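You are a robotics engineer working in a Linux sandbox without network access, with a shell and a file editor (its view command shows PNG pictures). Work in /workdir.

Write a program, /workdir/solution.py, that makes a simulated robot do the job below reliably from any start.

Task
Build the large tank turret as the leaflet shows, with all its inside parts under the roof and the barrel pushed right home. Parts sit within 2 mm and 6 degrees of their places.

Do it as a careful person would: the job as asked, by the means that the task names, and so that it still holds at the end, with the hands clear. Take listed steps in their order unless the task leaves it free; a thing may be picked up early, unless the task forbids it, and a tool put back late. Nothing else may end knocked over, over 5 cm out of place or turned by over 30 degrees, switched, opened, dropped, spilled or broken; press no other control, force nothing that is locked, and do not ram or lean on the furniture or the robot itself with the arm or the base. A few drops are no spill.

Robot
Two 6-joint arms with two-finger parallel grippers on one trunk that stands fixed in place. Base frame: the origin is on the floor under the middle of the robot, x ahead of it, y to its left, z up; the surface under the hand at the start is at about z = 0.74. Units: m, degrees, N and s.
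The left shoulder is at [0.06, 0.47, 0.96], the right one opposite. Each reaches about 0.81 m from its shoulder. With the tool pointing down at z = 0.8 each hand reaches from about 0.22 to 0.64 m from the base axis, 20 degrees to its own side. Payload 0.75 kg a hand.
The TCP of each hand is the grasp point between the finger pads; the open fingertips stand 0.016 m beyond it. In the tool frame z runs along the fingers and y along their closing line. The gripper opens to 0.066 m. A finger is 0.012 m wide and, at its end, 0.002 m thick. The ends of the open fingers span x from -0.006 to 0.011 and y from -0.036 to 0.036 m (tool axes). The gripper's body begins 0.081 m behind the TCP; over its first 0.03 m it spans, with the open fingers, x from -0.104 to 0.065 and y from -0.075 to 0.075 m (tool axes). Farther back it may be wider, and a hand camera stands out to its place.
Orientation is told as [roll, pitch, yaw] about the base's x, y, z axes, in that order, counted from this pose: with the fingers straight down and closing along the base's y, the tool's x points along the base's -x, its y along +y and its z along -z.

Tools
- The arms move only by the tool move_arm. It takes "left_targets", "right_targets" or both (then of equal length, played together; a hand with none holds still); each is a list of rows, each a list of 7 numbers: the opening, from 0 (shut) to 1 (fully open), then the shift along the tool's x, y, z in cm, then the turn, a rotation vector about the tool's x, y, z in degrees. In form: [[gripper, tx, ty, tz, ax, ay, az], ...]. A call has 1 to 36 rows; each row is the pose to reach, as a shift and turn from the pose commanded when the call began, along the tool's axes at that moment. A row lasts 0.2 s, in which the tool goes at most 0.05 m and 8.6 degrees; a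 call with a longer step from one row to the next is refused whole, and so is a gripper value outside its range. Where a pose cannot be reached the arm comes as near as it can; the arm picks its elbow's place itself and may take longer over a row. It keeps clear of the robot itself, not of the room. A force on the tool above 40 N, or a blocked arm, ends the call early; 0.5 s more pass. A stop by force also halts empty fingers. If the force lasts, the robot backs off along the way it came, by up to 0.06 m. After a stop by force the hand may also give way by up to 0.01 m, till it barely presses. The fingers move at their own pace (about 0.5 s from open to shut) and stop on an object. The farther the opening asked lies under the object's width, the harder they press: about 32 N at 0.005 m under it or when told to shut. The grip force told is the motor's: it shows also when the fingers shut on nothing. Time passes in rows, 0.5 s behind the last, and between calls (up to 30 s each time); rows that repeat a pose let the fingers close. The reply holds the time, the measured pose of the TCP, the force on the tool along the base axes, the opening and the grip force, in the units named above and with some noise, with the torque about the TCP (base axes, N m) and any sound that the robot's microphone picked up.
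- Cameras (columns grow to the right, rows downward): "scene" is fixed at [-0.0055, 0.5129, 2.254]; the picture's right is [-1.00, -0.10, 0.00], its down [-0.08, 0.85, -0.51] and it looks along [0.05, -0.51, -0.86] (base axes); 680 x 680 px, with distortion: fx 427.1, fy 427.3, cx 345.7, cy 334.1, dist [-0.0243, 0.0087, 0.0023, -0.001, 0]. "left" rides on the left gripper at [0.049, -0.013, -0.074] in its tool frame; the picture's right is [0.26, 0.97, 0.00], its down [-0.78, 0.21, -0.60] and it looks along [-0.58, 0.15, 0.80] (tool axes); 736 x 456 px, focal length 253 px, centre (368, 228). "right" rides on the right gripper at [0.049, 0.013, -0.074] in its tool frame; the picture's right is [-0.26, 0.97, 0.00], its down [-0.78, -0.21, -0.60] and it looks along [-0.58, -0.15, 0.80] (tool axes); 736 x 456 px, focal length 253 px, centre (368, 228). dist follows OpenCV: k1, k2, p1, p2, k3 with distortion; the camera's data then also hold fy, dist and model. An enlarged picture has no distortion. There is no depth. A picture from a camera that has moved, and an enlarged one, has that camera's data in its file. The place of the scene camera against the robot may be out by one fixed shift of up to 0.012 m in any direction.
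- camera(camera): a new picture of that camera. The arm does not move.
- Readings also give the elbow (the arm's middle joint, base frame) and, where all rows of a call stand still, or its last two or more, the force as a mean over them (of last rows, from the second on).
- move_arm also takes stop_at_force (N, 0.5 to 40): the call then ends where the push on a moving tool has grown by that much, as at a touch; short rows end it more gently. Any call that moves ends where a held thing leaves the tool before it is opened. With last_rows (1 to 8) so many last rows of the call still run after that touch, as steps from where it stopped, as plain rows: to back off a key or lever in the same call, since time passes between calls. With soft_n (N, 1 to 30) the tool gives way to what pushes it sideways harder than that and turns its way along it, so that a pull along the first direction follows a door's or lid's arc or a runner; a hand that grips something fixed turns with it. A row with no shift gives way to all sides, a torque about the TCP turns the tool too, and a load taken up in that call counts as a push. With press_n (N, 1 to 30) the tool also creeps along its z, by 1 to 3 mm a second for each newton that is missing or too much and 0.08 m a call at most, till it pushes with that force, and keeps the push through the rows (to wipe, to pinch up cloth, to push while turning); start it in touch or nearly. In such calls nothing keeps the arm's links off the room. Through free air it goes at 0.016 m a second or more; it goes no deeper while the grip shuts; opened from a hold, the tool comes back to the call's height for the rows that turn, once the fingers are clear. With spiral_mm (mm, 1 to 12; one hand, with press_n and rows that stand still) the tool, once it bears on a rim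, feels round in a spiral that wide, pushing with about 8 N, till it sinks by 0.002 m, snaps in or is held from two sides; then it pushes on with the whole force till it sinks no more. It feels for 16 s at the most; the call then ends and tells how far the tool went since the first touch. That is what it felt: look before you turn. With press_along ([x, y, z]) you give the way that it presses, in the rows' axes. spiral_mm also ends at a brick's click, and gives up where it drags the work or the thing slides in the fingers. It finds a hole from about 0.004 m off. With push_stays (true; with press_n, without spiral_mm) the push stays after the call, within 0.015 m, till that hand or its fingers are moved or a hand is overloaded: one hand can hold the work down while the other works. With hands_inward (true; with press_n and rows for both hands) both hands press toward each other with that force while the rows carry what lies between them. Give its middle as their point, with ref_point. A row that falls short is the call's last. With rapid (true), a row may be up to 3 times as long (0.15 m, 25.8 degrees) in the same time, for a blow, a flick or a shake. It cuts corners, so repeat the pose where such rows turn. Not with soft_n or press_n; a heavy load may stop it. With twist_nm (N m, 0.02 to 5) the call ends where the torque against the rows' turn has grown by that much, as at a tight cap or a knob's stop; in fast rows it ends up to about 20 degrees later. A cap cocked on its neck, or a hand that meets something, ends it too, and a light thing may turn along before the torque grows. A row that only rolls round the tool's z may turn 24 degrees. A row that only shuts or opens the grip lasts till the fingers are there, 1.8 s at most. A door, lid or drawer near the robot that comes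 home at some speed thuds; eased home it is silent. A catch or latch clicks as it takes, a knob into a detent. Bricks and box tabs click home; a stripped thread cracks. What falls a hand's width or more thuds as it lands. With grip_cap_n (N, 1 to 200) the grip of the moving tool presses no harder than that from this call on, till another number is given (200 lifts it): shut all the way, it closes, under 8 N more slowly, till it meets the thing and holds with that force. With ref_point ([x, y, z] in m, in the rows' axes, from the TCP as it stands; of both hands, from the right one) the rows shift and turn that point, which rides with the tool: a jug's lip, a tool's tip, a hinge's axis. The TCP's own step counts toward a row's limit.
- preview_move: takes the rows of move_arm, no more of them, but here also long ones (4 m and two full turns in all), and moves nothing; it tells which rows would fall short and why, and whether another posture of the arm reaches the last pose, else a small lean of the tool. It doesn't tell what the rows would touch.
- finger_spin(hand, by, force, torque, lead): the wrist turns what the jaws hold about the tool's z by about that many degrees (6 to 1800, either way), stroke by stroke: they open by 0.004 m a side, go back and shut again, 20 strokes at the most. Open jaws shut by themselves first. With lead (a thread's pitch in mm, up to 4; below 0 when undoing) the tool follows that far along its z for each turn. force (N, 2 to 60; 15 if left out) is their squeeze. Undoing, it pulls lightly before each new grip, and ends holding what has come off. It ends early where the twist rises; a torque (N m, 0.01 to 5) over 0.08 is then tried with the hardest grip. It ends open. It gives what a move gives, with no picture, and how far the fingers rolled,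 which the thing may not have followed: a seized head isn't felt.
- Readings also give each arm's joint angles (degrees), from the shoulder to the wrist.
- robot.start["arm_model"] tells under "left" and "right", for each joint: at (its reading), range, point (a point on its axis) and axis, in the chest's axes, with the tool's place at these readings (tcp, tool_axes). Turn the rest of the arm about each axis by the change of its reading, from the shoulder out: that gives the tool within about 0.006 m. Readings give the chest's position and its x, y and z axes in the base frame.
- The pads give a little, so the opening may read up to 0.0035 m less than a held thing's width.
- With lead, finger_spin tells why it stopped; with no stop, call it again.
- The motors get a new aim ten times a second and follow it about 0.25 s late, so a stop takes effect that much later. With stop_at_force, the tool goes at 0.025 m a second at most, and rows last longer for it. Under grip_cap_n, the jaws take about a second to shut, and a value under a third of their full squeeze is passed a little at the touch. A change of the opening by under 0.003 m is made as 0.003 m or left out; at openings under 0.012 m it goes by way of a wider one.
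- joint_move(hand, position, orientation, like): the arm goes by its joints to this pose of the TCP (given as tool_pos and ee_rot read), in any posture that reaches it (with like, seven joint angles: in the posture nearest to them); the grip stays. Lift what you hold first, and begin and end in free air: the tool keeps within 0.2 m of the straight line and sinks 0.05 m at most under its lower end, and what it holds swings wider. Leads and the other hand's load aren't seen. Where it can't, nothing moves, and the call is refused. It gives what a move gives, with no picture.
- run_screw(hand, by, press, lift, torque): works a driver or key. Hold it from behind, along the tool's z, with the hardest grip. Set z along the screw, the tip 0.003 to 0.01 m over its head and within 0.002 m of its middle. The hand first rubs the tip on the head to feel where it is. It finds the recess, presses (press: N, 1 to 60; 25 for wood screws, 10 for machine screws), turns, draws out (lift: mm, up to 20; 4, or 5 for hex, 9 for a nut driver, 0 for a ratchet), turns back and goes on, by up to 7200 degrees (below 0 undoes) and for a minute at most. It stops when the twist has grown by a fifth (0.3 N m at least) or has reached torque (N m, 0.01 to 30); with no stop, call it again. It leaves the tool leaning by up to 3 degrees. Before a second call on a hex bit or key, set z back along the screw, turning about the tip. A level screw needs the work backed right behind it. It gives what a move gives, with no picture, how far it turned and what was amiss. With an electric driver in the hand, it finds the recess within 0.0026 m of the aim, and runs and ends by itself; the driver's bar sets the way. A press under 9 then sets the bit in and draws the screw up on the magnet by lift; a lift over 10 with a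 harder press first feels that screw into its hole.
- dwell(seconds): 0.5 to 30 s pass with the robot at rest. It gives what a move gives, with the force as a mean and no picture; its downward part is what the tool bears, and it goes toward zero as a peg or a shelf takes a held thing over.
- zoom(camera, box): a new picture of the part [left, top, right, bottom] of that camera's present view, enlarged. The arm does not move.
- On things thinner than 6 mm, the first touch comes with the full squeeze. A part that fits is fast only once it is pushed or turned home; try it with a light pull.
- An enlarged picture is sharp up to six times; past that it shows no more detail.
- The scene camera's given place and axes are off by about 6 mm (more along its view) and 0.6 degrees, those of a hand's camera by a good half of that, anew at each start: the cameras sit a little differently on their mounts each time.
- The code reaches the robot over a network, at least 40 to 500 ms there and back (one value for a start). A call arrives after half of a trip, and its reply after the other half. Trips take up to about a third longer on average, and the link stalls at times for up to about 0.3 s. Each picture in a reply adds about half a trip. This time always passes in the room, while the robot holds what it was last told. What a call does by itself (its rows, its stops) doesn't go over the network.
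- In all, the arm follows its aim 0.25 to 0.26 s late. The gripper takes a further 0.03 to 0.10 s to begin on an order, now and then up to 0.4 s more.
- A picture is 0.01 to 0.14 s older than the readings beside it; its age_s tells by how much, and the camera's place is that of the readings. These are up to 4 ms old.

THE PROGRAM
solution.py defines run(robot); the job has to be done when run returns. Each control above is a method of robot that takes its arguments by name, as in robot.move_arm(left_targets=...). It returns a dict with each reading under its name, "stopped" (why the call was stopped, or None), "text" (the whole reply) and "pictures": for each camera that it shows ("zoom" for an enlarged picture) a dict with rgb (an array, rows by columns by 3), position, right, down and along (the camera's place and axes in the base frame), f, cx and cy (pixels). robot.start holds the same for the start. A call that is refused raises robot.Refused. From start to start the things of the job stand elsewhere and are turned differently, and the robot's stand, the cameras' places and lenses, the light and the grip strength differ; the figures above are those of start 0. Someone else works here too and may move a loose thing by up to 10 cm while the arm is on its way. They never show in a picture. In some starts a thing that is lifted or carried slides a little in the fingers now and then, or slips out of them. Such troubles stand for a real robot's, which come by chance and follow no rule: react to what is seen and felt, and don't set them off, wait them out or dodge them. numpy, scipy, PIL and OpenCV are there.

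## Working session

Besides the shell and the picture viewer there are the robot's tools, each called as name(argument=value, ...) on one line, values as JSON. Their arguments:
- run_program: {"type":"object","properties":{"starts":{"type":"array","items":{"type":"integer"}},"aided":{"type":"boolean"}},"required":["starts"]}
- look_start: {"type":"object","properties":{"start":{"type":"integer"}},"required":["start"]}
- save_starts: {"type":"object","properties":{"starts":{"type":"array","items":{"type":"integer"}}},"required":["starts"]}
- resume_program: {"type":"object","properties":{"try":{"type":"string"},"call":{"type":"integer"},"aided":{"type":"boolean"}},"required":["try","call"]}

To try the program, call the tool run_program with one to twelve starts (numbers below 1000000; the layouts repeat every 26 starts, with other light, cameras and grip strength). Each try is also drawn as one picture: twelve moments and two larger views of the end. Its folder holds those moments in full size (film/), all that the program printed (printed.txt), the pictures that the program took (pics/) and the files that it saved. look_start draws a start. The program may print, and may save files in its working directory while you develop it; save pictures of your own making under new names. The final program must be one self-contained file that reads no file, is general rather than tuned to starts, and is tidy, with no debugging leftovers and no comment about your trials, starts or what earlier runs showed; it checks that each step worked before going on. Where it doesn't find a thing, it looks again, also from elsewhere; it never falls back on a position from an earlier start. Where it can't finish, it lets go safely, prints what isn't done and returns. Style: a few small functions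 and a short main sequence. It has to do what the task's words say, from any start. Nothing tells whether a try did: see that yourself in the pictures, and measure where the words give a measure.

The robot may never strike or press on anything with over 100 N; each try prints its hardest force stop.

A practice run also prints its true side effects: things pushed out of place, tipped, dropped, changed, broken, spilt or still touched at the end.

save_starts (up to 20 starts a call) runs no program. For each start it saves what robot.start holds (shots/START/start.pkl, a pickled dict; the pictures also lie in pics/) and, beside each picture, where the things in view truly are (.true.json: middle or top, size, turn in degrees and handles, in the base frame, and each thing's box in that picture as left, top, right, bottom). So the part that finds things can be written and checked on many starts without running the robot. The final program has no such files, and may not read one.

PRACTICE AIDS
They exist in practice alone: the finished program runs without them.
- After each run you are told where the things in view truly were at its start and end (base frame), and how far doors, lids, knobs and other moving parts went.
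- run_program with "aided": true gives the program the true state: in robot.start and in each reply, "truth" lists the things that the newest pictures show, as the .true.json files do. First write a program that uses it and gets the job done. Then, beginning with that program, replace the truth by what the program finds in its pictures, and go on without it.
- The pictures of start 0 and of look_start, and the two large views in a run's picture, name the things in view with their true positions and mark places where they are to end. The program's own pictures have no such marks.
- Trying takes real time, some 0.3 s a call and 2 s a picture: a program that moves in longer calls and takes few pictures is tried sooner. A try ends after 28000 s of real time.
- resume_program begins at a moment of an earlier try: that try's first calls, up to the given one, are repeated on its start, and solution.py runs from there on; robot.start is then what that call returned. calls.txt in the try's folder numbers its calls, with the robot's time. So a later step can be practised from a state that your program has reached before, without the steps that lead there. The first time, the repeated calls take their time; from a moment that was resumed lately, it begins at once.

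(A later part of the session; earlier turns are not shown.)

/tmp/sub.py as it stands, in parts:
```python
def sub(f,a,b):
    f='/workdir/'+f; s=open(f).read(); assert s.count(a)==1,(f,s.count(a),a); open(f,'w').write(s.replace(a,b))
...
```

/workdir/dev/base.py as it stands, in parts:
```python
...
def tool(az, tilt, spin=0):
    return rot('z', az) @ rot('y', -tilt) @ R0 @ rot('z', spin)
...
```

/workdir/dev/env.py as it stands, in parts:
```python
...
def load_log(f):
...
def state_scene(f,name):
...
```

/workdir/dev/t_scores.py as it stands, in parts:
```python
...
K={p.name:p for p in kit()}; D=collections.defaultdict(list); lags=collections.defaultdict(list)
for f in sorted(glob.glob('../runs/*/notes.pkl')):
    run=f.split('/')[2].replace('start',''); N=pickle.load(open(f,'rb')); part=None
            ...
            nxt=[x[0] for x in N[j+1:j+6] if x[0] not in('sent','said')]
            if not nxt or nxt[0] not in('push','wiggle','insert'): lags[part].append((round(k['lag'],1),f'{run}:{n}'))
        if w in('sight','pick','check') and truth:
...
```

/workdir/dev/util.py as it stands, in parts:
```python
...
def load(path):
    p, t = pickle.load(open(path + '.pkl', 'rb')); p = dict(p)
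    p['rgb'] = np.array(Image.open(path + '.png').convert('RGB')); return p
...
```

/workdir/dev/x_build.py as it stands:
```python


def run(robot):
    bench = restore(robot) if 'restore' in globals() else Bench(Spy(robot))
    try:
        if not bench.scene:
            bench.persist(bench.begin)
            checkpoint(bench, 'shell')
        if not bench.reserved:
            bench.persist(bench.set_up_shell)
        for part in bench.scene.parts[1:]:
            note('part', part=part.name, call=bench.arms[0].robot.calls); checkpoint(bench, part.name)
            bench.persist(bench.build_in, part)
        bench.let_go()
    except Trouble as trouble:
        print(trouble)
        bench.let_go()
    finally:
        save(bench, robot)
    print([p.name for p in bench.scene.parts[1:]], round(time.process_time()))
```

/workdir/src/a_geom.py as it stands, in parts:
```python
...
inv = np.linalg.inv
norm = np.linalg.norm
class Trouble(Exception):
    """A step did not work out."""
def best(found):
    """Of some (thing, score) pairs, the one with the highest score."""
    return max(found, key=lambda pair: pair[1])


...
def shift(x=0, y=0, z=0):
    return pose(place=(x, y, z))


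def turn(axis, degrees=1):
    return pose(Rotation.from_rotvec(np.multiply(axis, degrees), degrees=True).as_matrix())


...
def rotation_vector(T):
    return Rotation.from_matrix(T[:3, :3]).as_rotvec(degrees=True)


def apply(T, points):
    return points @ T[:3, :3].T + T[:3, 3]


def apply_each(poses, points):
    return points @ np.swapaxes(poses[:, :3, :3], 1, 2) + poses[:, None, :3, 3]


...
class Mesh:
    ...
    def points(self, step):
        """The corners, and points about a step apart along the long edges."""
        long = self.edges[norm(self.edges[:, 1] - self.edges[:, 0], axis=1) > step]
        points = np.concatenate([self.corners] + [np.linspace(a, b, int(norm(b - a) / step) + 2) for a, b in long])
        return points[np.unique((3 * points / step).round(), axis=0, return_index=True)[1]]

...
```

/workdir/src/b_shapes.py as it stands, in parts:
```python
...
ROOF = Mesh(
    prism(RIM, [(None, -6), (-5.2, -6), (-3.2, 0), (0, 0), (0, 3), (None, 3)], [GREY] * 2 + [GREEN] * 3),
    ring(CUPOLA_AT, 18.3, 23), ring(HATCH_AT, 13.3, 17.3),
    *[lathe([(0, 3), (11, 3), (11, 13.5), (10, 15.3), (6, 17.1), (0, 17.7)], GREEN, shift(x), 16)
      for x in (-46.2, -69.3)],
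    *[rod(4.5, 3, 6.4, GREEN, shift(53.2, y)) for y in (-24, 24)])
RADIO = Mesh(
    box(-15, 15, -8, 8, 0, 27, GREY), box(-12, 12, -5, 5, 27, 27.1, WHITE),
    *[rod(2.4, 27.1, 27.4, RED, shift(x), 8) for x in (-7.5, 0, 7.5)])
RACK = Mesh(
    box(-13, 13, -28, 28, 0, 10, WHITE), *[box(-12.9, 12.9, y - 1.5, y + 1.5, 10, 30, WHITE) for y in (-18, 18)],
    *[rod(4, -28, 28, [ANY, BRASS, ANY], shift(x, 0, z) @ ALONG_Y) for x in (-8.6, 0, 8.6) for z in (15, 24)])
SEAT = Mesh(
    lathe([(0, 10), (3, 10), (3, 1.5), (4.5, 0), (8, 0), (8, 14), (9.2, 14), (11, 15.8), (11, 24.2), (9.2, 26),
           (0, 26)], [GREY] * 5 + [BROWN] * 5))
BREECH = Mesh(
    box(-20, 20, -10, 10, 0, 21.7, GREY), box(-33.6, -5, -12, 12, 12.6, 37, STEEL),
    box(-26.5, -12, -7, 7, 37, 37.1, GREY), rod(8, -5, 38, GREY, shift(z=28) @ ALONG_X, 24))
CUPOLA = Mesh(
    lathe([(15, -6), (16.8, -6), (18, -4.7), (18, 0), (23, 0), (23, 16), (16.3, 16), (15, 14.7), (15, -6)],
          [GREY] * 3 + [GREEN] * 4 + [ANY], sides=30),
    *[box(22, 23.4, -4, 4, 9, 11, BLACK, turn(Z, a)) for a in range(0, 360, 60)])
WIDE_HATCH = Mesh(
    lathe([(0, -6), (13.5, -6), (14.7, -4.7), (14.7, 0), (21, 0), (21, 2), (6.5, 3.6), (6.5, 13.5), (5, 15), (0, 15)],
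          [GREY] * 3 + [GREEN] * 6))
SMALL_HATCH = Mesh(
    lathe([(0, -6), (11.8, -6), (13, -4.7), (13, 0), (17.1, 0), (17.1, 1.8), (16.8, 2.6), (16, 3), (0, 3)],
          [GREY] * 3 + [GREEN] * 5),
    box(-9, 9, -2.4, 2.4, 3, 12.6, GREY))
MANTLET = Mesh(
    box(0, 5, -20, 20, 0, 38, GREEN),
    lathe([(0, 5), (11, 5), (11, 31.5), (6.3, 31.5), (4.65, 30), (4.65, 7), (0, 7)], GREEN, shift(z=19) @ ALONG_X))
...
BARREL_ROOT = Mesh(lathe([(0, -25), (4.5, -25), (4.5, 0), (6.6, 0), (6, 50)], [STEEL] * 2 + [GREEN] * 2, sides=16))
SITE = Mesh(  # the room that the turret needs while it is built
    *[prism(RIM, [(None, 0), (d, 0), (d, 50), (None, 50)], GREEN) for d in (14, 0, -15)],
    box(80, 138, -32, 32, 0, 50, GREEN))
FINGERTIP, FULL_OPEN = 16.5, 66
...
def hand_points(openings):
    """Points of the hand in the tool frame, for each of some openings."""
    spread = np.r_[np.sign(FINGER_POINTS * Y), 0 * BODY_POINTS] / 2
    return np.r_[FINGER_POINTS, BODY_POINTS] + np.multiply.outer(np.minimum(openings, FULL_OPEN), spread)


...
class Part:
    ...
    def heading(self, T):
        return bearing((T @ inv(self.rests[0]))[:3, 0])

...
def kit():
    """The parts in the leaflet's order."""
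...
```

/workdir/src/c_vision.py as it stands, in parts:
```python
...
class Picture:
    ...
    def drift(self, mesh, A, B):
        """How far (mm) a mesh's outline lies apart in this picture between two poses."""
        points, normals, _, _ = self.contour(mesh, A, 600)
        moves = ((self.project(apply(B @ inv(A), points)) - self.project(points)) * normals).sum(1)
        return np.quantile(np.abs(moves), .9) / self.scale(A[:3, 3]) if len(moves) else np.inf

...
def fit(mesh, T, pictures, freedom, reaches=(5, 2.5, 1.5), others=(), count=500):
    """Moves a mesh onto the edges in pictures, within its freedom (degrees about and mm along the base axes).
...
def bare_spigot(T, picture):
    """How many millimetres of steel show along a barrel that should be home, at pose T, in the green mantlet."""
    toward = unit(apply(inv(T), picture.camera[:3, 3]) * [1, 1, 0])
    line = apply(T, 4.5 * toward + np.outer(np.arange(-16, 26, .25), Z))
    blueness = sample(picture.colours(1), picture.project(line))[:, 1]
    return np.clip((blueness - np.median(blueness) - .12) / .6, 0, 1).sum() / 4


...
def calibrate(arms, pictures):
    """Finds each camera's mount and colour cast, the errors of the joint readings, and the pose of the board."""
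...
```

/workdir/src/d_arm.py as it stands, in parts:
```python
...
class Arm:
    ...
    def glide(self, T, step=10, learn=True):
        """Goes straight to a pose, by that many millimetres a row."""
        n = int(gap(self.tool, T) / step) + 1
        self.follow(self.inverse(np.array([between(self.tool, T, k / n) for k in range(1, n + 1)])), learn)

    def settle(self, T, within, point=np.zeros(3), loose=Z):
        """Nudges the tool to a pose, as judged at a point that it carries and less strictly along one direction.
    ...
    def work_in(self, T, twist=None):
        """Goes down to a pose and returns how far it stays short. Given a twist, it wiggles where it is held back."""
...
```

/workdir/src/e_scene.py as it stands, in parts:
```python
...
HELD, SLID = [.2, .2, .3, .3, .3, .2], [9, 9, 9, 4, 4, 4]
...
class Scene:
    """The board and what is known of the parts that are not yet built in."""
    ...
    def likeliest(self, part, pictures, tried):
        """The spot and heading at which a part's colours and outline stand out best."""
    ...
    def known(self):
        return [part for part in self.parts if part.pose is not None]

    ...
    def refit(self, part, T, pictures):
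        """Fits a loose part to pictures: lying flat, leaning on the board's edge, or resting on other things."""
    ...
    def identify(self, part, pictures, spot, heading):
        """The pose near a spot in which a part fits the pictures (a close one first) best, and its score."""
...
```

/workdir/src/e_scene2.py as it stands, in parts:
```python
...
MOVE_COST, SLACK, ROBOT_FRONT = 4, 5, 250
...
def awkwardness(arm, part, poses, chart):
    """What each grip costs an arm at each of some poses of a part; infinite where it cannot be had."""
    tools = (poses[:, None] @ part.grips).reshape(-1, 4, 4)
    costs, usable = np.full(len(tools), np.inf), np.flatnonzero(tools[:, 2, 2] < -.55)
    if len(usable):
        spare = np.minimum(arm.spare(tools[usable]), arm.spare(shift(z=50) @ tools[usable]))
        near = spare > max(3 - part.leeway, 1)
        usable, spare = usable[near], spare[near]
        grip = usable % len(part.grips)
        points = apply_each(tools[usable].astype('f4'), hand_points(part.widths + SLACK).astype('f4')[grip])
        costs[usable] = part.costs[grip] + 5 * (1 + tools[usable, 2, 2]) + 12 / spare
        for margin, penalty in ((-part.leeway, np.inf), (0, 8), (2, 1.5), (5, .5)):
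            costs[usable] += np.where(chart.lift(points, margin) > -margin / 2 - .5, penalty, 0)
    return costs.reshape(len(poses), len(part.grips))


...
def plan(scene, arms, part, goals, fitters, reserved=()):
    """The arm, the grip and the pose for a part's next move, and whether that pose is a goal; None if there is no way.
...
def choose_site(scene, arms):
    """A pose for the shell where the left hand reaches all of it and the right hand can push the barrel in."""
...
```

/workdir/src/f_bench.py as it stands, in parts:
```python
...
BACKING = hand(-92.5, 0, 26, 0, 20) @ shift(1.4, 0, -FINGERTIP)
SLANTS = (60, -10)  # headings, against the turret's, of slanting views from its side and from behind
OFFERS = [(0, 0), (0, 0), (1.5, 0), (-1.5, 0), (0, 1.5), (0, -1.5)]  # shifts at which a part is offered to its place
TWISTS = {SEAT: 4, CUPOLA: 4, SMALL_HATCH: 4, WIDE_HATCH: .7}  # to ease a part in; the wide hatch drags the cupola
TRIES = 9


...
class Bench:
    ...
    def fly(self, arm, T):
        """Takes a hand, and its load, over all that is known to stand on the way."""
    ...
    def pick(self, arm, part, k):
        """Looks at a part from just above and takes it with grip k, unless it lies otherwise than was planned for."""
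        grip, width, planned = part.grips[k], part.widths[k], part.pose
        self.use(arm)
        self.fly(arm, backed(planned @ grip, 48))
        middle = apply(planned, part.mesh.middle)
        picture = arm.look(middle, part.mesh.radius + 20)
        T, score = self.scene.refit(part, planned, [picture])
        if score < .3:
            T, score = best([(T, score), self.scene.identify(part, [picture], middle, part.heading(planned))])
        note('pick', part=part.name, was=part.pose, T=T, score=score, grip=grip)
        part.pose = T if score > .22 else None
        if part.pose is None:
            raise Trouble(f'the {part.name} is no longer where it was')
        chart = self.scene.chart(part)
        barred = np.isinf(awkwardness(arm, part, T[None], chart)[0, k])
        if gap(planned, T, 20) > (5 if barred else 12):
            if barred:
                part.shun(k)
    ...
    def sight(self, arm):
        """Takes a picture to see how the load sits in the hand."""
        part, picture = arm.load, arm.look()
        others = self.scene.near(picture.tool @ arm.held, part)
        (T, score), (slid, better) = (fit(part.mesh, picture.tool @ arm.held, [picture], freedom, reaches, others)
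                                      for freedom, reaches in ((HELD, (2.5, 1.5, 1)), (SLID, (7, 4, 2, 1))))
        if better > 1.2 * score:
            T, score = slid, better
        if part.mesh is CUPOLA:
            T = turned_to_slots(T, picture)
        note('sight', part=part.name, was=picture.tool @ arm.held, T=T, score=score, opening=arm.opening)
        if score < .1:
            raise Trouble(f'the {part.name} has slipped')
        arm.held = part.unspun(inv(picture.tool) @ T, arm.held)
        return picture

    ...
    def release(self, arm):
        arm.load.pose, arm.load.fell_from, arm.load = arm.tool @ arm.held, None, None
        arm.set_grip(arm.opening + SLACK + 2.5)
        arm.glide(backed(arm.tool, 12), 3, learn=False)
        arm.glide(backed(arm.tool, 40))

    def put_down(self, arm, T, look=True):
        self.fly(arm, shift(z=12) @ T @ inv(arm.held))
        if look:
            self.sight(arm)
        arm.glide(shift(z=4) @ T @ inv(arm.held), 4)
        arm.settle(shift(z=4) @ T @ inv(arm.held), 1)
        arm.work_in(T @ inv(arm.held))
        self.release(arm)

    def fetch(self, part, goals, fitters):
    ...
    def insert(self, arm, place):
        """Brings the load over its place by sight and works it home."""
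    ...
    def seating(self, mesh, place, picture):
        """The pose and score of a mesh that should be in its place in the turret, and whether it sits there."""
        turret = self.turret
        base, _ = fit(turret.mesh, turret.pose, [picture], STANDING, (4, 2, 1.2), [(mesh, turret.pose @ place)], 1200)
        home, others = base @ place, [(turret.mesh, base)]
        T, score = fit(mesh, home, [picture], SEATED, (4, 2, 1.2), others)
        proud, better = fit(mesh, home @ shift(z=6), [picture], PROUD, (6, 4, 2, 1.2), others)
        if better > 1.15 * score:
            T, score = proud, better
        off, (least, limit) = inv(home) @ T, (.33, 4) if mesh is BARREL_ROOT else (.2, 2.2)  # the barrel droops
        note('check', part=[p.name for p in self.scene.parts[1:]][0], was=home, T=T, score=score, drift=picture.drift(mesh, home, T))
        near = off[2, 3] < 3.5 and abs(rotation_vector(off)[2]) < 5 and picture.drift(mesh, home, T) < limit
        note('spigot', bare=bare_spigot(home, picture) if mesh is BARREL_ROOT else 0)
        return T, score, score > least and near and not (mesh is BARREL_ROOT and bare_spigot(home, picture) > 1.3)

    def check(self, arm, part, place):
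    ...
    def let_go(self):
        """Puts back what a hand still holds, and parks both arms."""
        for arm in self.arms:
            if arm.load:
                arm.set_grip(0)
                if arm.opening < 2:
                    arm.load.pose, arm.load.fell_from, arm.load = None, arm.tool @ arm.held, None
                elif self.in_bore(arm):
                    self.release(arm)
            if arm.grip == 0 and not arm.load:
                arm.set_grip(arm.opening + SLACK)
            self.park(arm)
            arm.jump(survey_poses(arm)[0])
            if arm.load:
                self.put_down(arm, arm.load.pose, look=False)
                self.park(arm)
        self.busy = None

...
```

View /workdir/pics/sheet.png

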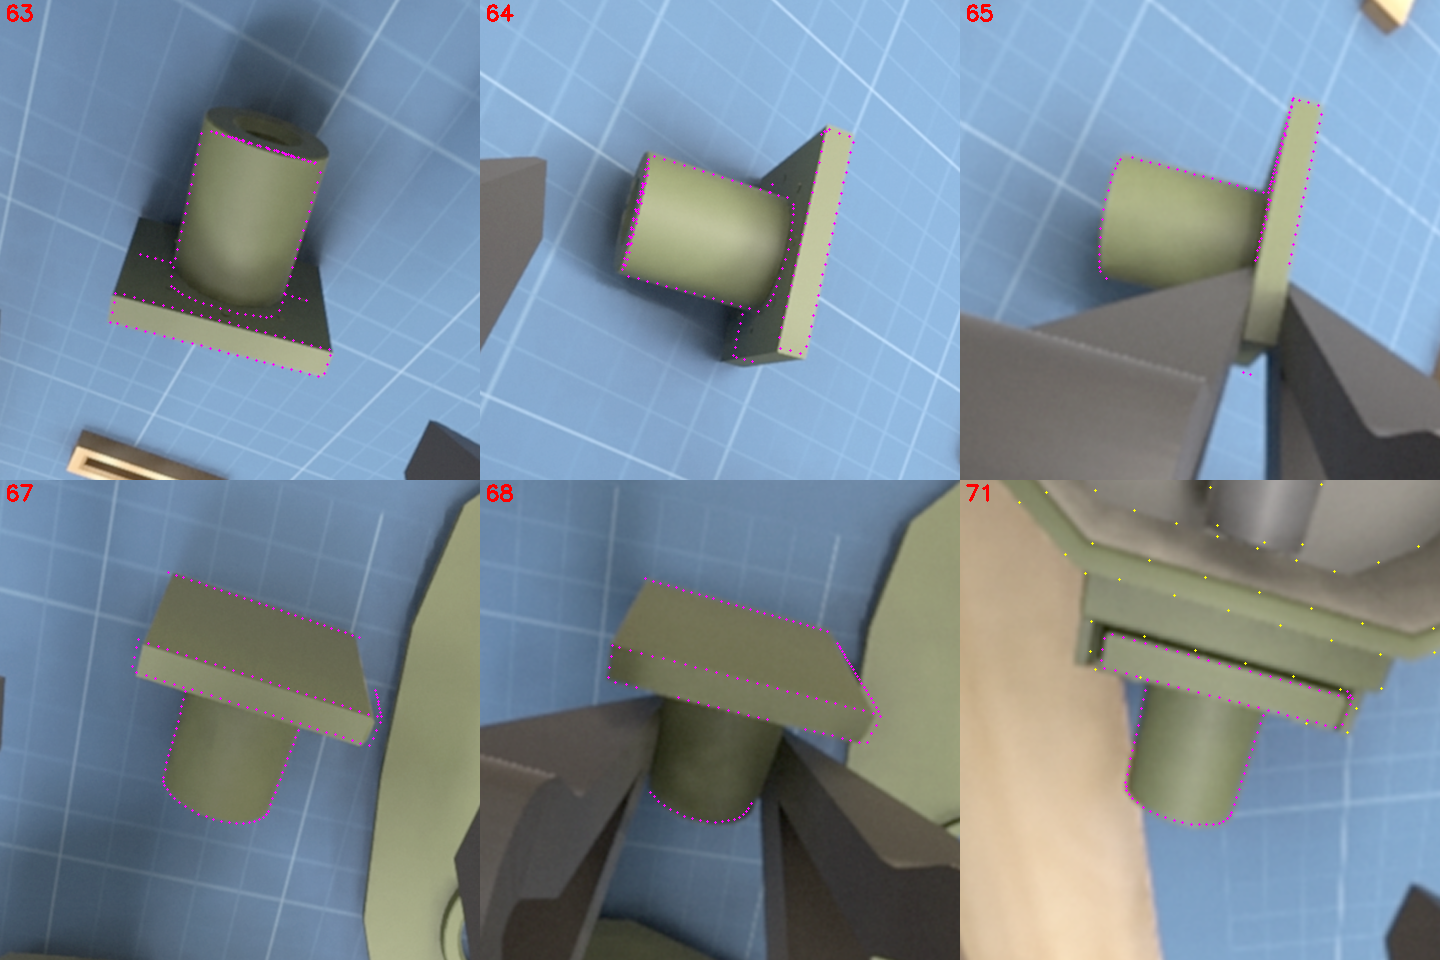

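```bash
cd /workdir/dev; cat > t_ident.py <<'EOF'
from env import *
K={p.name:p for p in kit()}
def err(p,T,truth):
    c=[x for n,x in truth if n==p.name]
    if not c: return -1
    x=min(c,key=lambda x:norm(np.array(x['centre'])*1000-apply(T,p.mesh.middle)))
    tilt=np.degrees(np.arccos(np.clip(T[2,2],-1,1))); e=abs(tilt-x['tilt'])
    return round(min(e,abs(180-tilt-x['tilt'])) if p.name=='mantlet' else e)
mode=sys.argv[1]
for f in sorted(glob.glob('../runs/*/notes.pkl')):
    N=pickle.load(open(f,'rb')); run=f.split('/')[2].replace('start','')
    if mode=='pick': todo=[(k,n) for w,k,n,_ in N if w=='pick' and .22<k['score']<.45 and k['part'] not in('barrel',) and (k['part']!='rack' or k['score']<.4)]
    else: todo=[(k,n) for w,k,n,_ in N if w=='sight' and k['score']<(.3 if k['part'] in('rack','shell','seat') else .4 if k['part'] not in('mantlet','breech','radio') else .48) and k['part']!='barrel']
    if not todo: continue
    arms,pics,notes,B=load_log(f.replace('notes.pkl','log.pkl'))
    for k,n in todo:
        p=K[k['part']]; pic=pics[n]
        if mode=='pick':
            S=Scene(B,kit()); S.parts[0].pose=None
            T0,s0=S.refit(p,k['was'],[pic]); T,s=S.identify(p,[pic],apply(k['was'],p.mesh.middle),p.heading(k['was']))
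            print(f'{run}:{n}',p.name,'logged',round(k['score'],2),'refit',round(s0,2),err(p,T0,pic.truth),'ident',round(s,2),err(p,T,pic.truth),'ratio',round(s/max(s0,.01),2),flush=True)
        else:
            held=inv(pic.tool)@k['was']; pivot=shift(3.5,0,FINGERTIP-7)
            T,s=best(fit(p.mesh,pic.tool@pivot@turn(Y,a)@inv(pivot)@held,[pic],SLID,(7,4,2,1)) for a in (-32,-16,16,32))
            print(f'{run}:{n}',p.name,'logged',round(k['score'],2),err(p,k['T'],pic.truth),'swung',round(s,2),err(p,T,pic.truth),'ratio',round(s/max(k['score'],.01),2),flush=True)
EOF
(OMP_NUM_THREADS=1 timeout 560 python3 t_ident.py pick > pick.txt 2>&1 &) ; OMP_NUM_THREADS=1 timeout 560 python3 t_ident.py sight > sight.txt 2>&1; sleep 5; wc -l pick.txt sight.txt; awk '$NF>1.1' pick.txt; echo; awk '$NF>1.15' sight.txt; tail -1 pick.txt; tail -1 sight.txt
```

```text
   45 pick.txt
  359 sight.txt
  404 total
035_34:51 rack logged 0.39 refit 0.39 0 ident 0.44 0 ratio 1.12
035_48:68 breech logged 0.42 refit 0.42 0 ident 0.53 76 ratio 1.26
036_29:95 mantlet logged 0.45 refit 0.45 0 ident 0.79 1 ratio 1.77
036_43:35 rack logged 0.22 refit 0.03 6 ident 0.32 176 ratio 11.15
036_46:62 mantlet logged 0.3 refit 0.18 0 ident 0.69 9 ratio 3.79
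037_50:101 cupola logged 0.41 refit 0.62 6 ident 0.69 0 ratio 1.11
037_57:72 mantlet logged 0.42 refit 0.42 0 ident 0.79 0 ratio 1.86
039_75:63 mantlet logged 0.38 refit 0.29 0 ident 0.38 73 ratio 1.28
040_87:32 rack logged 0.4 refit 0.4 1 ident 0.48 0 ratio 1.2
044_106:117 roof logged 0.45 refit 0.07 8 ident 0.25 8 ratio 3.33
044_107:90 radio logged 0.45 refit 0.45 0 ident 0.61 0 ratio 1.36
044_107:93 radio logged 0.33 refit 0.33 180 ident 0.48 0 ratio 1.45
044_108:179 radio logged 0.43 refit 0.24 11 ident 0.4 76 ratio 1.69
044_109:146 cupola logged 0.42 refit 0.24 175 ident 0.45 0 ratio 1.89
044_109:147 cupola logged 0.37 refit 0.27 180 ident 0.45 0 ratio 1.65
044_109:150 cupola logged 0.36 refit 0.22 180 ident 0.36 0 ratio 1.62

035_26:58 rack logged 0.3 0 swung 0.42 0 ratio 1.41
035_26:110 cupola logged 0.34 0 swung 0.59 1 ratio 1.74
035_26:111 cupola logged 0.31 0 swung 0.57 1 ratio 1.86
035_27:95 small hatch logged 0.39 1 swung 0.59 10 ratio 1.51
035_27:99 cupola logged 0.35 1 swung 0.55 1 ratio 1.58
035_27:100 cupola logged 0.35 1 swung 0.54 0 ratio 1.54
035_28:62 mantlet logged 0.36 16 swung 0.65 0 ratio 1.83
035_28:84 cupola logged 0.38 0 swung 0.66 0 ratio 1.75
035_28:85 cupola logged 0.34 1 swung 0.63 0 ratio 1.83
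035_30:81 small hatch logged 0.38 0 swung 0.57 13 ratio 1.52
035_30:82 small hatch logged 0.4 0 swung 0.59 14 ratio 1.49
035_30:86 cupola logged 0.35 0 swung 0.48 2 ratio 1.36
035_30:90 cupola logged 0.4 0 swung 0.54 1 ratio 1.37
035_32:76 small hatch logged 0.34 0 swung 0.43 4 ratio 1.27
035_32:77 small hatch logged 0.3 0 swung 0.41 1 ratio 1.37
035_32:84 cupola logged 0.38 0 swung 0.64 1 ratio 1.68
035_32:85 cupola logged 0.33 0 swung 0.63 1 ratio 1.87
035_33:35 rack logged 0.3 0 swung 0.5 1 ratio 1.67
035_33:79 small hatch logged 0.36 0 swung 0.55 12 ratio 1.52
035_33:80 small hatch logged 0.37 1 swung 0.6 13 ratio 1.6
035_33:88 cupola logged 0.37 0 swung 0.56 1 ratio 1.54
035_33:96 wide hatch logged 0.39 0 swung 0.58 1 ratio 1.49
035_35:96 wide hatch logged 0.37 0 swung 0.58 1 ratio 1.55
035_39:88 cupola logged 0.37 1 swung 0.6 1 ratio 1.64
035_39:95 wide hatch logged 0.38 2 swung 0.49 14 ratio 1.26
035_45:98 small hatch logged 0.39 1 swung 0.56 8 ratio 1.44
035_45:99 small hatch logged 0.33 1 swung 0.5 10 ratio 1.54
035_45:102 cupola logged 0.39 1 swung 0.48 0 ratio 1.21
035_45:107 cupola logged 0.38 0 swung 0.64 0 ratio 1.69
035_47:32 rack logged 0.29 1 swung 0.43 3 ratio 1.49
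035_47:58 mantlet logged 0.46 0 swung 0.53 3 ratio 1.16
035_47:59 mantlet logged 0.48 0 swung 0.56 2 ratio 1.18
035_47:60 mantlet logged 0.45 0 swung 0.55 3 ratio 1.22
035_47:80 cupola logged 0.36 0 swung 0.52 1 ratio 1.45
035_47:82 cupola logged 0.37 0 swung 0.54 1 ratio 1.44
035_48:122 cupola logged 0.37 0 swung 0.65 1 ratio 1.74
036_31:33 shell logged 0.29 4 swung 0.56 0 ratio 1.92
036_31:96 cupola logged 0.36 0 swung 0.62 1 ratio 1.71
036_31:97 cupola logged 0.29 1 swung 0.58 1 ratio 2.04
036_36:51 rack logged 0.29 0 swung 0.45 0 ratio 1.57
036_36:103 cupola logged 0.38 0 swung 0.57 1 ratio 1.5
036_36:104 cupola logged 0.33 0 swung 0.54 2 ratio 1.64
036_37:93 cupola logged 0.37 1 swung 0.68 0 ratio 1.83
036_38:90 cupola logged 0.36 0 swung 0.62 0 ratio 1.69
036_38:91 cupola logged 0.29 0 swung 0.61 1 ratio 2.12
036_41:31 mantlet logged 0.35 0 swung 0.43 2 ratio 1.22
036_42:71 mantlet logged 0.42 9 swung 0.5 1 ratio 1.2
036_42:72 mantlet logged 0.45 10 swung 0.55 1 ratio 1.2
036_42:103 small hatch logged 0.34 3 swung 0.54 5 ratio 1.6
036_42:104 small hatch logged 0.37 3 swung 0.55 5 ratio 1.45
036_42:112 cupola logged 0.39 0 swung 0.63 2 ratio 1.59
036_43:92 cupola logged 0.31 0 swung 0.61 1 ratio 1.96
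036_44:48 shell logged 0.28 6 swung 0.62 0 ratio 2.18
036_46:31 shell logged 0.27 5 swung 0.34 32 ratio 1.25
036_49:103 cupola logged 0.38 1 swung 0.64 0 ratio 1.68
036_49:104 cupola logged 0.31 1 swung 0.6 1 ratio 1.96
037_40:85 cupola logged 0.36 0 swung 0.61 1 ratio 1.67
037_41:64 mantlet logged 0.21 7 swung 0.51 35 ratio 2.39
037_41:65 mantlet logged 0.39 9 swung 0.67 0 ratio 1.74
037_46:31 shell logged 0.29 4 swung 0.33 7 ratio 1.16
037_46:88 cupola logged 0.35 0 swung 0.62 1 ratio 1.79
037_50:106 cupola logged 0.36 1 swung 0.62 1 ratio 1.72
037_50:107 cupola logged 0.28 0 swung 0.6 2 ratio 2.14
037_51:97 cupola logged 0.39 1 swung 0.68 1 ratio 1.72
037_52:41 rack logged 0.29 1 swung 0.41 2 ratio 1.39
037_52:85 small hatch logged 0.32 0 swung 0.42 26 ratio 1.34
037_52:86 small hatch logged 0.38 0 swung 0.48 4 ratio 1.27
037_53:79 small hatch logged 0.28 1 swung 0.51 11 ratio 1.86
037_53:80 small hatch logged 0.31 3 swung 0.55 9 ratio 1.76
037_54:84 cupola logged 0.37 1 swung 0.66 0 ratio 1.79
037_54:85 cupola logged 0.34 1 swung 0.63 0 ratio 1.88
037_55:36 rack logged 0.3 1 swung 0.46 1 ratio 1.54
037_55:88 cupola logged 0.38 1 swung 0.63 0 ratio 1.65
037_55:89 cupola logged 0.33 1 swung 0.59 0 ratio 1.81
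037_55:97 wide hatch logged 0.38 0 swung 0.52 4 ratio 1.34
037_56:79 small hatch logged 0.4 2 swung 0.57 10 ratio 1.43
037_56:80 small hatch logged 0.36 2 swung 0.56 11 ratio 1.55
037_56:83 cupola logged 0.38 0 swung 0.6 1 ratio 1.56
037_56:84 cupola logged 0.4 0 swung 0.59 1 ratio 1.48
037_56:95 wide hatch logged 0.36 1 swung 0.61 2 ratio 1.7
037_56:96 wide hatch logged 0.36 1 swung 0.62 0 ratio 1.72
037_57:55 seat logged 0.3 1 swung 0.38 4 ratio 1.29
037_57:89 small hatch logged 0.37 0 swung 0.57 14 ratio 1.51
037_57:95 cupola logged 0.36 0 swung 0.49 1 ratio 1.36
037_57:96 cupola logged 0.34 0 swung 0.49 2 ratio 1.44
037_57:97 cupola logged 0.22 1 swung 0.47 1 ratio 2.16
037_58:77 small hatch logged 0.39 0 swung 0.49 3 ratio 1.28
037_58:84 cupola logged 0.39 0 swung 0.64 0 ratio 1.64
037_58:85 cupola logged 0.37 0 swung 0.65 1 ratio 1.74
038_59:32 shell logged 0.28 4 swung 0.56 0 ratio 1.99
038_59:82 small hatch logged 0.39 0 swung 0.58 11 ratio 1.47
038_60:77 mantlet logged 0.42 0 swung 0.49 1 ratio 1.16
038_61:79 small hatch logged 0.38 1 swung 0.55 16 ratio 1.44
038_61:80 small hatch logged 0.34 0 swung 0.56 12 ratio 1.68
038_61:83 cupola logged 0.38 1 swung 0.57 2 ratio 1.5
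038_61:88 cupola logged 0.32 1 swung 0.5 0 ratio 1.56
038_62:107 cupola logged 0.36 1 swung 0.63 1 ratio 1.75
038_63:82 small hatch logged 0.36 0 swung 0.57 13 ratio 1.57
038_63:83 small hatch logged 0.38 1 swung 0.52 19 ratio 1.38
038_63:86 cupola logged 0.37 1 swung 0.5 0 ratio 1.37
038_63:90 cupola logged 0.31 1 swung 0.61 0 ratio 1.96
038_63:91 cupola logged 0.25 1 swung 0.57 0 ratio 2.3
038_65:80 small hatch logged 0.33 1 swung 0.56 10 ratio 1.72
038_65:88 cupola logged 0.38 1 swung 0.63 0 ratio 1.67
038_65:96 wide hatch logged 0.37 1 swung 0.61 0 ratio 1.63
038_67:31 mantlet logged 0.37 0 swung 0.43 30 ratio 1.18
038_67:43 radio logged 0.47 1 swung 0.58 3 ratio 1.24
038_67:61 breech logged 0.48 1 swung 0.59 5 ratio 1.23
038_67:88 cupola logged 0.36 0 swung 0.58 2 ratio 1.64
038_68:94 cupola logged 0.36 1 swung 0.63 0 ratio 1.73
038_69:48 seat logged 0.29 1 swung 0.49 0 ratio 1.68
038_69:79 small hatch logged 0.35 1 swung 0.56 11 ratio 1.6
038_69:80 small hatch logged 0.39 1 swung 0.61 8 ratio 1.57
038_69:99 cupola logged 0.37 1 swung 0.54 1 ratio 1.48
038_69:103 cupola logged 0.35 1 swung 0.6 1 ratio 1.72
038_69:104 cupola logged 0.28 1 swung 0.59 2 ratio 2.07
038_69:111 wide hatch logged 0.36 0 swung 0.53 2 ratio 1.5
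038_69:112 wide hatch logged 0.33 0 swung 0.58 1 ratio 1.74
039_71:82 small hatch logged 0.35 1 swung 0.55 8 ratio 1.57
039_71:83 small hatch logged 0.32 1 swung 0.55 8 ratio 1.74
039_72:31 shell logged 0.25 4 swung 0.33 32 ratio 1.29
039_72:79 small hatch logged 0.36 4 swung 0.59 6 ratio 1.63
039_72:80 small hatch logged 0.38 4 swung 0.6 11 ratio 1.56
039_74:59 breech logged 0.14 24 swung 0.51 1 ratio 3.7
039_74:60 breech logged 0.09 21 swung 0.29 1 ratio 3.24
039_75:38 rack logged 0.3 1 swung 0.4 1 ratio 1.36
039_75:66 mantlet logged 0.26 70 swung 0.42 65 ratio 1.64
039_75:99 wide hatch logged 0.32 2 swung 0.52 2 ratio 1.61
039_75:100 wide hatch logged 0.29 2 swung 0.54 1 ratio 1.85
039_77:27 seat logged 0.25 0 swung 0.3 1 ratio 1.21
039_78:41 rack logged 0.29 1 swung 0.44 0 ratio 1.52
039_79:79 small hatch logged 0.35 0 swung 0.56 11 ratio 1.59
039_82:70 seat logged 0.29 0 swung 0.34 16 ratio 1.17
039_82:115 small hatch logged 0.38 1 swung 0.55 12 ratio 1.44
039_82:116 small hatch logged 0.38 1 swung 0.59 11 ratio 1.55
040_77:116 wide hatch logged 0.34 0 swung 0.48 1 ratio 1.39
040_77:117 wide hatch logged 0.3 0 swung 0.49 1 ratio 1.63
040_82:42 radio logged 0.21 0 swung 0.25 23 ratio 1.22
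040_82:60 breech logged 0.46 0 swung 0.68 0 ratio 1.47
040_82:81 small hatch logged 0.39 1 swung 0.54 11 ratio 1.38
040_83:59 seat logged 0.13 0 swung 0.19 25 ratio 1.48
040_83:92 small hatch logged 0.38 3 swung 0.6 12 ratio 1.56
040_83:93 small hatch logged 0.37 3 swung 0.57 7 ratio 1.56
040_83:108 wide hatch logged 0.37 0 swung 0.53 0 ratio 1.45
040_85:30 shell logged 0.28 4 swung 0.38 2 ratio 1.34
040_87:77 mantlet logged 0.26 0 swung 0.32 27 ratio 1.22
040_87:112 wide hatch logged 0.37 0 swung 0.62 1 ratio 1.66
040_88:43 shell logged 0.29 2 swung 0.43 1 ratio 1.5
040_88:95 small hatch logged 0.35 4 swung 0.57 7 ratio 1.6
040_88:96 small hatch logged 0.34 4 swung 0.58 2 ratio 1.74
040_88:111 wide hatch logged 0.31 0 swung 0.45 9 ratio 1.44
040_88:112 wide hatch logged 0.29 1 swung 0.5 1 ratio 1.73
040_89:59 seat logged 0.28 1 swung 0.38 17 ratio 1.35
040_90:31 seat logged 0.28 1 swung 0.32 0 ratio 1.18
040_92:77 small hatch logged 0.4 1 swung 0.62 12 ratio 1.56
040_92:93 wide hatch logged 0.34 0 swung 0.58 1 ratio 1.7
043_100:56 breech logged 0.19 10 swung 0.5 1 ratio 2.57
043_100:57 breech logged 0.2 10 swung 0.64 0 ratio 3.16
043_101:38 rack logged 0.3 1 swung 0.44 1 ratio 1.48
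043_101:65 mantlet logged 0.37 1 swung 0.54 1 ratio 1.46
043_102:44 radio logged 0.48 1 swung 0.55 2 ratio 1.16
043_102:46 radio logged 0.48 0 swung 0.63 0 ratio 1.31
043_102:86 small hatch logged 0.4 1 swung 0.58 9 ratio 1.46
043_103:30 seat logged 0.29 0 swung 0.33 9 ratio 1.17
043_103:32 seat logged 0.18 7 swung 0.21 14 ratio 1.16
043_103:76 mantlet logged 0.47 1 swung 0.57 4 ratio 1.2
043_103:90 small hatch logged 0.39 0 swung 0.52 12 ratio 1.31
043_93:95 small hatch logged 0.36 1 swung 0.46 22 ratio 1.28
043_93:96 small hatch logged 0.38 0 swung 0.46 23 ratio 1.22
043_95:38 rack logged 0.29 1 swung 0.44 4 ratio 1.51
043_95:80 small hatch logged 0.4 1 swung 0.63 11 ratio 1.59
043_95:95 wide hatch logged 0.38 1 swung 0.59 0 ratio 1.56
043_95:96 wide hatch logged 0.38 0 swung 0.58 2 ratio 1.53
043_96:96 wide hatch logged 0.32 1 swung 0.58 1 ratio 1.78
043_97:61 breech logged 0.46 0 swung 0.59 2 ratio 1.27
043_97:100 small hatch logged 0.39 0 swung 0.55 5 ratio 1.4
043_97:101 small hatch logged 0.37 1 swung 0.52 4 ratio 1.39
043_98:30 shell logged 0.26 1 swung 0.4 7 ratio 1.56
043_98:31 shell logged 0.24 5 swung 0.33 38 ratio 1.36
043_98:35 rack logged 0.3 0 swung 0.44 1 ratio 1.49
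043_98:79 small hatch logged 0.36 0 swung 0.57 14 ratio 1.59
043_98:80 small hatch logged 0.3 0 swung 0.54 14 ratio 1.79
043_98:95 wide hatch logged 0.38 3 swung 0.55 1 ratio 1.46
044_104:84 shell logged 0.26 1 swung 0.5 3 ratio 1.97
044_104:97 radio logged 0.44 1 swung 0.56 0 ratio 1.27
044_106:74 seat logged 0.23 0 swung 0.42 18 ratio 1.81
044_107:47 shell logged 0.29 2 swung 0.38 4 ratio 1.29
044_107:91 radio logged 0.39 0 swung 0.62 9 ratio 1.59
044_107:92 radio logged 0.31 172 swung 0.38 174 ratio 1.24
044_107:96 radio logged 0.23 158 swung 0.35 154 ratio 1.49
044_107:102 radio logged 0.38 1 swung 0.64 24 ratio 1.66
044_109:33 shell logged 0.28 5 swung 0.39 1 ratio 1.41
044_109:175 cupola logged 0.38 0 swung 0.44 1 ratio 1.17
044_110:44 shell logged 0.26 6 swung 0.31 1 ratio 1.23
044_110:115 small hatch logged 0.39 0 swung 0.46 12 ratio 1.16
044_113:47 shell logged 0.29 5 swung 0.54 0 ratio 1.89
044_113:55 rack logged 0.29 2 swung 0.45 1 ratio 1.57
044_113:118 small hatch logged 0.39 1 swung 0.6 12 ratio 1.54
044_113:134 wide hatch logged 0.34 1 swung 0.54 1 ratio 1.59
044_126:46 shell logged 0.3 3 swung 0.35 0 ratio 1.2
044_126:68 rack logged 0.27 4 swung 0.41 4 ratio 1.51
044_126:86 breech logged 0.3 6 swung 0.53 3 ratio 1.73
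045_109:53 rack logged 0.25 1 swung 0.35 5 ratio 1.39
045_109:84 mantlet logged 0.37 1 swung 0.44 33 ratio 1.19
045_114:81 mantlet logged 0.35 10 swung 0.81 1 ratio 2.34
045_114:82 mantlet logged 0.26 15 swung 0.79 0 ratio 3.1
045_114:83 mantlet logged 0.34 4 swung 0.74 0 ratio 2.15
045_114:84 mantlet logged 0.31 19 swung 0.82 1 ratio 2.68
045_114:85 mantlet logged 0.28 23 swung 0.7 1 ratio 2.51
045_114:99 small hatch logged 0.4 1 swung 0.6 4 ratio 1.52
045_114:115 wide hatch logged 0.35 2 swung 0.45 31 ratio 1.3
045_116:33 shell logged 0.19 5 swung 0.28 10 ratio 1.47
045_117:80 small hatch logged 0.37 1 swung 0.54 13 ratio 1.45
045_117:95 wide hatch logged 0.36 1 swung 0.52 7 ratio 1.46
045_117:96 wide hatch logged 0.34 1 swung 0.54 0 ratio 1.61
045_120:83 breech logged 0.48 4 swung 0.63 1 ratio 1.32
045_126:38 rack logged 0.29 1 swung 0.44 3 ratio 1.55
045_178:74 mantlet logged 0.46 5 swung 0.82 1 ratio 1.78
045_178:77 mantlet logged 0.45 14 swung 0.7 1 ratio 1.54
045_178:151 mantlet logged 0.47 4 swung 0.67 1 ratio 1.42
045_178:152 mantlet logged 0.47 5 swung 0.58 1 ratio 1.24
044_109:166 cupola logged 0.44 refit 0.44 1 ident 0.44 175 ratio 1.0
045_178:152 mantlet logged 0.47 5 swung 0.58 1 ratio 1.24
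```

```bash
cd /workdir; python3 - <<'EOF'
import sys; sys.path.insert(0,'/tmp')
from sub import sub
F='src/f_bench.py'
sub(F,'''        if score < .3:
            T, score = best([(T, score), self.scene.identify(part, [picture], middle, part.heading(planned))])
''','''        if score < .45:
            found, better = self.scene.identify(part, [picture], middle, part.heading(planned))
            if better > score * (1.1 if found[2, :3] @ T[2, :3] > .7 else 1.45):  # it seldom topples by itself
                T, score = found, better
''')
sub(F,'''        (T, score), (slid, better) = (fit(part.mesh, picture.tool @ arm.held, [picture], freedom, reaches, others)
                                      for freedom, reaches in ((HELD, (2.5, 1.5, 1)), (SLID, (7, 4, 2, 1))))
        if better > 1.2 * score:
            T, score = slid, better
''','''        T, score = fit(part.mesh, picture.tool @ arm.held, [picture], HELD, (2.5, 1.5, 1), others)
        for swing in (0, -16, 16, -32, 32) if part.mesh in (BREECH, MANTLET) and score < .5 else (0,):
            swung = picture.tool @ PADS @ turn(Y, swing) @ inv(PADS) @ arm.held
            slid, better = fit(part.mesh, swung, [picture], SLID, (7, 4, 2, 1), others)
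            if better > score * (1.4 if swing else 1.2):
                T, score = slid, better
''')
sub(F,'''SLANTS = (60, -10)''','''PADS = shift(3.5, 0, FINGERTIP - 7)  # in the tool frame, what a load swings about
SLANTS = (60, -10)''')
sub(F,'''TRIES = 9
''','''# The least score of a fit that shows a part in its place.
SEEN = {RACK: .2, RADIO: .4, SEAT: .3, BREECH: .33, MANTLET: .4, ROOF: .27, SMALL_HATCH: .27, CUPOLA: .2,
        WIDE_HATCH: .25, BARREL_ROOT: .33}
TRIES = 9
''')
sub(F,'''        off, (least, limit) = inv(home) @ T, (.33, 4) if mesh is BARREL_ROOT else (.2, 2.2)  # the barrel droops
''','''        off, drift = inv(home) @ T, picture.drift(mesh, home, T)
''')
sub(F,'''        near = off[2, 3] < 3.5 and abs(rotation_vector(off)[2]) < 5 and picture.drift(mesh, home, T) < limit
''','''        near = drift < 4 and bare_spigot(home, picture) < 1.3 if mesh is BARREL_ROOT else drift < 2.2  # barrels droop
''')
sub(F,'''        return T, score, score > least and near and not (mesh is BARREL_ROOT and bare_spigot(home, picture) > 1.3)
''','''        return T, score, near and score > SEEN[mesh] and off[2, 3] < 3.5 and abs(rotation_vector(off)[2]) < 5
''')
sub(F,'''    def put_down(self, arm, T, look=True):
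        self.fly(arm, shift(z=12) @ T @ inv(arm.held))
        if look:
            self.sight(arm)
        arm.glide(shift(z=4) @ T @ inv(arm.held), 4)
        arm.settle(shift(z=4) @ T @ inv(arm.held), 1)
        arm.work_in(T @ inv(arm.held))
        self.release(arm)
''','''    def put_down(self, arm, T, wary=True):
        """Sets the load down. If wary, it looks at the load first, and keeps it when something lies underneath."""
        load, held = arm.load, arm.held
        self.fly(arm, shift(z=12) @ T @ inv(held))
        if wary:
            self.sight(arm)
        arm.glide(shift(z=4) @ T @ inv(arm.held), 4)
        arm.settle(shift(z=4) @ T @ inv(arm.held), 1)
        if arm.work_in(T @ inv(arm.held)) > 8 and wary:
            arm.held = held
            for part in self.scene.known()[1:]:
                if part is not load and norm((part.pose - T)[:2, 3]) < 120 + part.mesh.radius + load.mesh.radius:
                    part.pose = None
            raise Trouble(f'something lies where the {load.name} was to go')
        self.release(arm)
''')
sub(F,'''arm.load.pose, look=False)''','''arm.load.pose, wary=False)''')
EOF
grep -n "def best" -A4 src/a_geom.py; cd dev; for r in 109 126 116 117 118 115 119 120; do python3 - <<EOF
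import pickle
N=pickle.load(open('../runs/045_start$r/notes.pkl','rb'))
print($r,[(round(k['score'],2),round(k['drift'],1)) for w,k,n,t in N if w=='check' and k['part']=='barrel'],[round(float(k['bare']),2) for w,k,n,t in N if w=='spigot'][10:],' '.join(f"{k['short']:.0f}/{k['given']:.0f}/z{k['off'][2]:.0f}" for w,k,n,t in N if w=='shove'))
EOF
done
```

```text
26:def best(found):
27-    """Of some (thing, score) pairs, the one with the highest score."""
28-    return max(found, key=lambda pair: pair[1])
29-
30-
109 [(np.float64(0.62), np.float64(2.7)), (np.float64(0.62), np.float64(2.9)), (np.float64(0.65), np.float64(2.5))] [5.42, 4.83, 0.0] 2/0/z0 -1/1/z1 -0/4/z-2 -0/7/z-3 -1/10/z-3
126 [(np.float64(0.66), np.float64(1.7)), (np.float64(0.67), np.float64(2.2)), (np.float64(0.75), np.float64(1.4))] [0.0, 6.21, 5.72, 0.0] -10/-0/z0 -13/-0/z-0 -13/4/z-2 -13/6/z-3 -13/9/z-3
116 [(np.float64(0.52), np.float64(2.8)), (np.float64(0.5), np.float64(2.7)), (np.float64(0.64), np.float64(1.9))] [0.0, 6.35, 5.96, 0.0] 2/-0/z1 -0/1/z1 -0/3/z-2 -1/7/z-2 -0/11/z-2
117 [(np.float64(0.55), np.float64(3.3)), (np.float64(0.56), np.float64(3.0)), (np.float64(0.58), np.float64(2.6))] [3.54, 2.98, 0.0] -5/0/z1 -7/1/z-2 -7/3/z-2 -8/5/z-2 -8/6/z-3
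118 [(np.float64(0.64), np.float64(2.9)), (np.float64(0.64), np.float64(2.7)), (np.float64(0.69), np.float64(2.1))] [5.7, 5.23, 0.0] -3/-0/z1 -6/1/z-0 -6/4/z-1 -6/7/z-3 -6/9/z-2
115 [(np.float64(0.67), np.float64(2.5))] [0.0] 20/0/z-1 15/0/z-1 13/0/z0 6/0/z-0 4/0/z1 0/1/z-1 0/4/z-3 0/6/z-2 0/10/z-4
119 [(np.float64(0.5), np.float64(2.2))] [0.0] 17/-0/z2 13/-0/z0 11/0/z0 7/0/z1 2/0/z0 -0/0/z1 -0/3/z-1 -1/7/z-1 -1/10/z-2 -1/14/z-2
120 [(np.float64(0.51), np.float64(2.0))] [0.0] 17/0/z3 13/0/z3 10/0/z2 5/0/z3 -1/0/z6 -1/2/z3 -1/4/z4 -1/8/z-1 -0/11/z-1
```

```bash
cd /workdir/dev; cat > t_mem.py <<'EOF'
import resource,tracemalloc
from env import *
rss=lambda:resource.getrusage(resource.RUSAGE_SELF).ru_maxrss//1024
print('import',rss())
def peak(name,f):
    tracemalloc.start(); t=time.process_time(); r=f(); print(name,tracemalloc.get_traced_memory()[1]//2**20,'MB kept',tracemalloc.get_traced_memory()[0]//2**20,round(time.process_time()-t,1),'s'); tracemalloc.stop(); return r
arms,S,res=state_scene('../runs/045_start120','shell')
_,pics,notes,B=load_log('../runs/045_start120'); pics=pics[:14]
peak('calibrate',lambda:calibrate([pics[0].arm,pics[-1].arm],pics))
site=peak('site',lambda:choose_site(S,arms))
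for p in S.parts[1:]: peak('plan '+p.name,lambda:plan(S,arms,p,site@p.places,arms[:1],[(SITE,site)]))
p=S.parts[1]; spot,h=peak('likeliest',lambda:S.likeliest(p,pics,[]))
peak('identify',lambda:S.identify(p,pics,apply(p.pose,p.mesh.middle),0))
EOF
python3 t_mem.py
```

```text
import 133Traceback (most recent call last):
  File "/workdir/dev/t_mem.py", line 9, in <module>
    peak('calibrate',lambda:calibrate([pics[0].arm,pics[-1].arm],pics))
    ~~~~^^^^^^^^^^^^^^^^^^^^^^^^^^^^^^^^^^^^^^^^^^^^^^^^^^^^^^^^^^^^^^^
  File "/workdir/dev/t_mem.py", line 6, in peak
    tracemalloc.start(); t=time.process_time(); r=f(); print(name,tracemalloc.get_traced_memory()[1]//2**20,'MB kept',tracemalloc.get_traced_memory()[0]//2**20,round(time.process_time()-t,1),'s'); tracemalloc.stop(); return r
                                                  ~^^
  File "/workdir/dev/t_mem.py", line 9, in <lambda>
    peak('calibrate',lambda:calibrate([pics[0].arm,pics[-1].arm],pics))
                            ~~~~~~~~~^^^^^^^^^^^^^^^^^^^^^^^^^^^^^^^^^
  File "/workdir/src/c_vision.py", line 278, in calibrate
    raise Trouble("the board's grid is not made out")
env.Trouble: the board's grid is not made out
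```

```bash
cd /workdir/dev; sed -i 's/^peak(.calibrate.*/for p in pics: p.arm.opening=p.opening\n&/' t_mem.py; python3 t_mem.py 2>&1 | tail -18
```

```text
import 133
calibrate 171 MB kept 4 8.4 s
site 216 MB kept 5 11.2 s
plan rack 100 MB kept 0 3.7 s
plan radio 39 MB kept 0 0.9 s
plan seat 91 MB kept 0 1.3 s
plan seat 99 MB kept 0 1.3 s
plan breech 66 MB kept 0 3.0 s
plan mantlet 77 MB kept 0 2.1 s
plan roof 131 MB kept 0 3.3 s
plan small hatch 86 MB kept 0 1.7 s
plan cupola 79 MB kept 0 2.1 s
plan wide hatch 141 MB kept 0 1.7 s
plan barrel 153 MB kept 0 2.7 s
likeliest 79 MB kept 57 1.2 s
identify 25 MB kept 15 8.5 s
```

```bash
cd /workdir; python3 - <<'EOF'
import sys; sys.path.insert(0,'/tmp')
from sub import sub
sub('src/e_scene2.py','''        points = apply_each(tools[usable].astype('f4'), hand_points(part.widths + SLACK).astype('f4')[grip])
''','''        points = apply_each(tools[usable], hand_points(part.widths + SLACK).astype('f4')[grip])
''')
EOF
grep -n "def apply_each" -A5 src/a_geom.py; grep -n "apply_each" src/*.py
```

```text
76:def apply_each(poses, points):
77-    return points @ np.swapaxes(poses[:, :3, :3], 1, 2) + poses[:, None, :3, 3]
78-
79-
80-def lathe(profile, paint, at=np.eye(4), sides=24):
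81-    """A turned body; its (radius, height) profile runs outward, upward and inward."""
src/a_geom.py:76:def apply_each(poses, points):
src/e_scene2.py:20:        points = apply_each(tools[usable], hand_points(part.widths + SLACK).astype('f4')[grip])
src/e_scene2.py:101:    costs[scene.fittings.lift(apply_each(sites, turret), 4) > .5] = np.inf
src/e_scene2.py:102:    footprints = apply_each(sites, SITE.points(10) * [1, 1, 0])
src/f_bench.py:50:            swept = apply_each(way, np.r_[points, load]) + droop
```

```bash
cd /workdir; python3 - <<'EOF'
import sys; sys.path.insert(0,'/tmp')
from sub import sub
sub('src/a_geom.py','''    return points @ np.swapaxes(poses[:, :3, :3], 1, 2) + poses[:, None, :3, 3]
''','''    """Points carried by each of a stack of poses, in single precision to save memory."""
    carried = points.astype('f4', copy=False) @ np.swapaxes(poses[:, :3, :3], 1, 2).astype('f4')
    carried += poses[:, None, :3, 3].astype('f4')
    return carried
''')
EOF
cd dev; python3 t_mem.py 2>&1 | tail -16 | cut -c1-40 | paste - - -; cd ..; dev/mk.sh src/*.py dev/logger.py dev/x_build.py
```

```text
import 133	calibrate 171 MB kept 4 8.7 s	site 116 MB kept 5 10.2 s
plan rack 100 MB kept 0 2.9 s	plan radio 39 MB kept 0 0.8 s	plan seat 67 MB kept 0 1.2 s
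plan seat 72 MB kept 0 1.3 s	plan breech 66 MB kept 0 3.1 s	plan mantlet 58 MB kept 0 2.1 s
plan roof 131 MB kept 0 3.3 s	plan small hatch 64 MB kept 0 1.5 s	plan cupola 68 MB kept 0 2.1 s
plan wide hatch 100 MB kept 0 1.7 s	plan barrel 108 MB kept 0 2.7 s	likeliest 79 MB kept 57 1.2 s
identify 25 MB kept 15 8.5 s		
1675 solution.py
```

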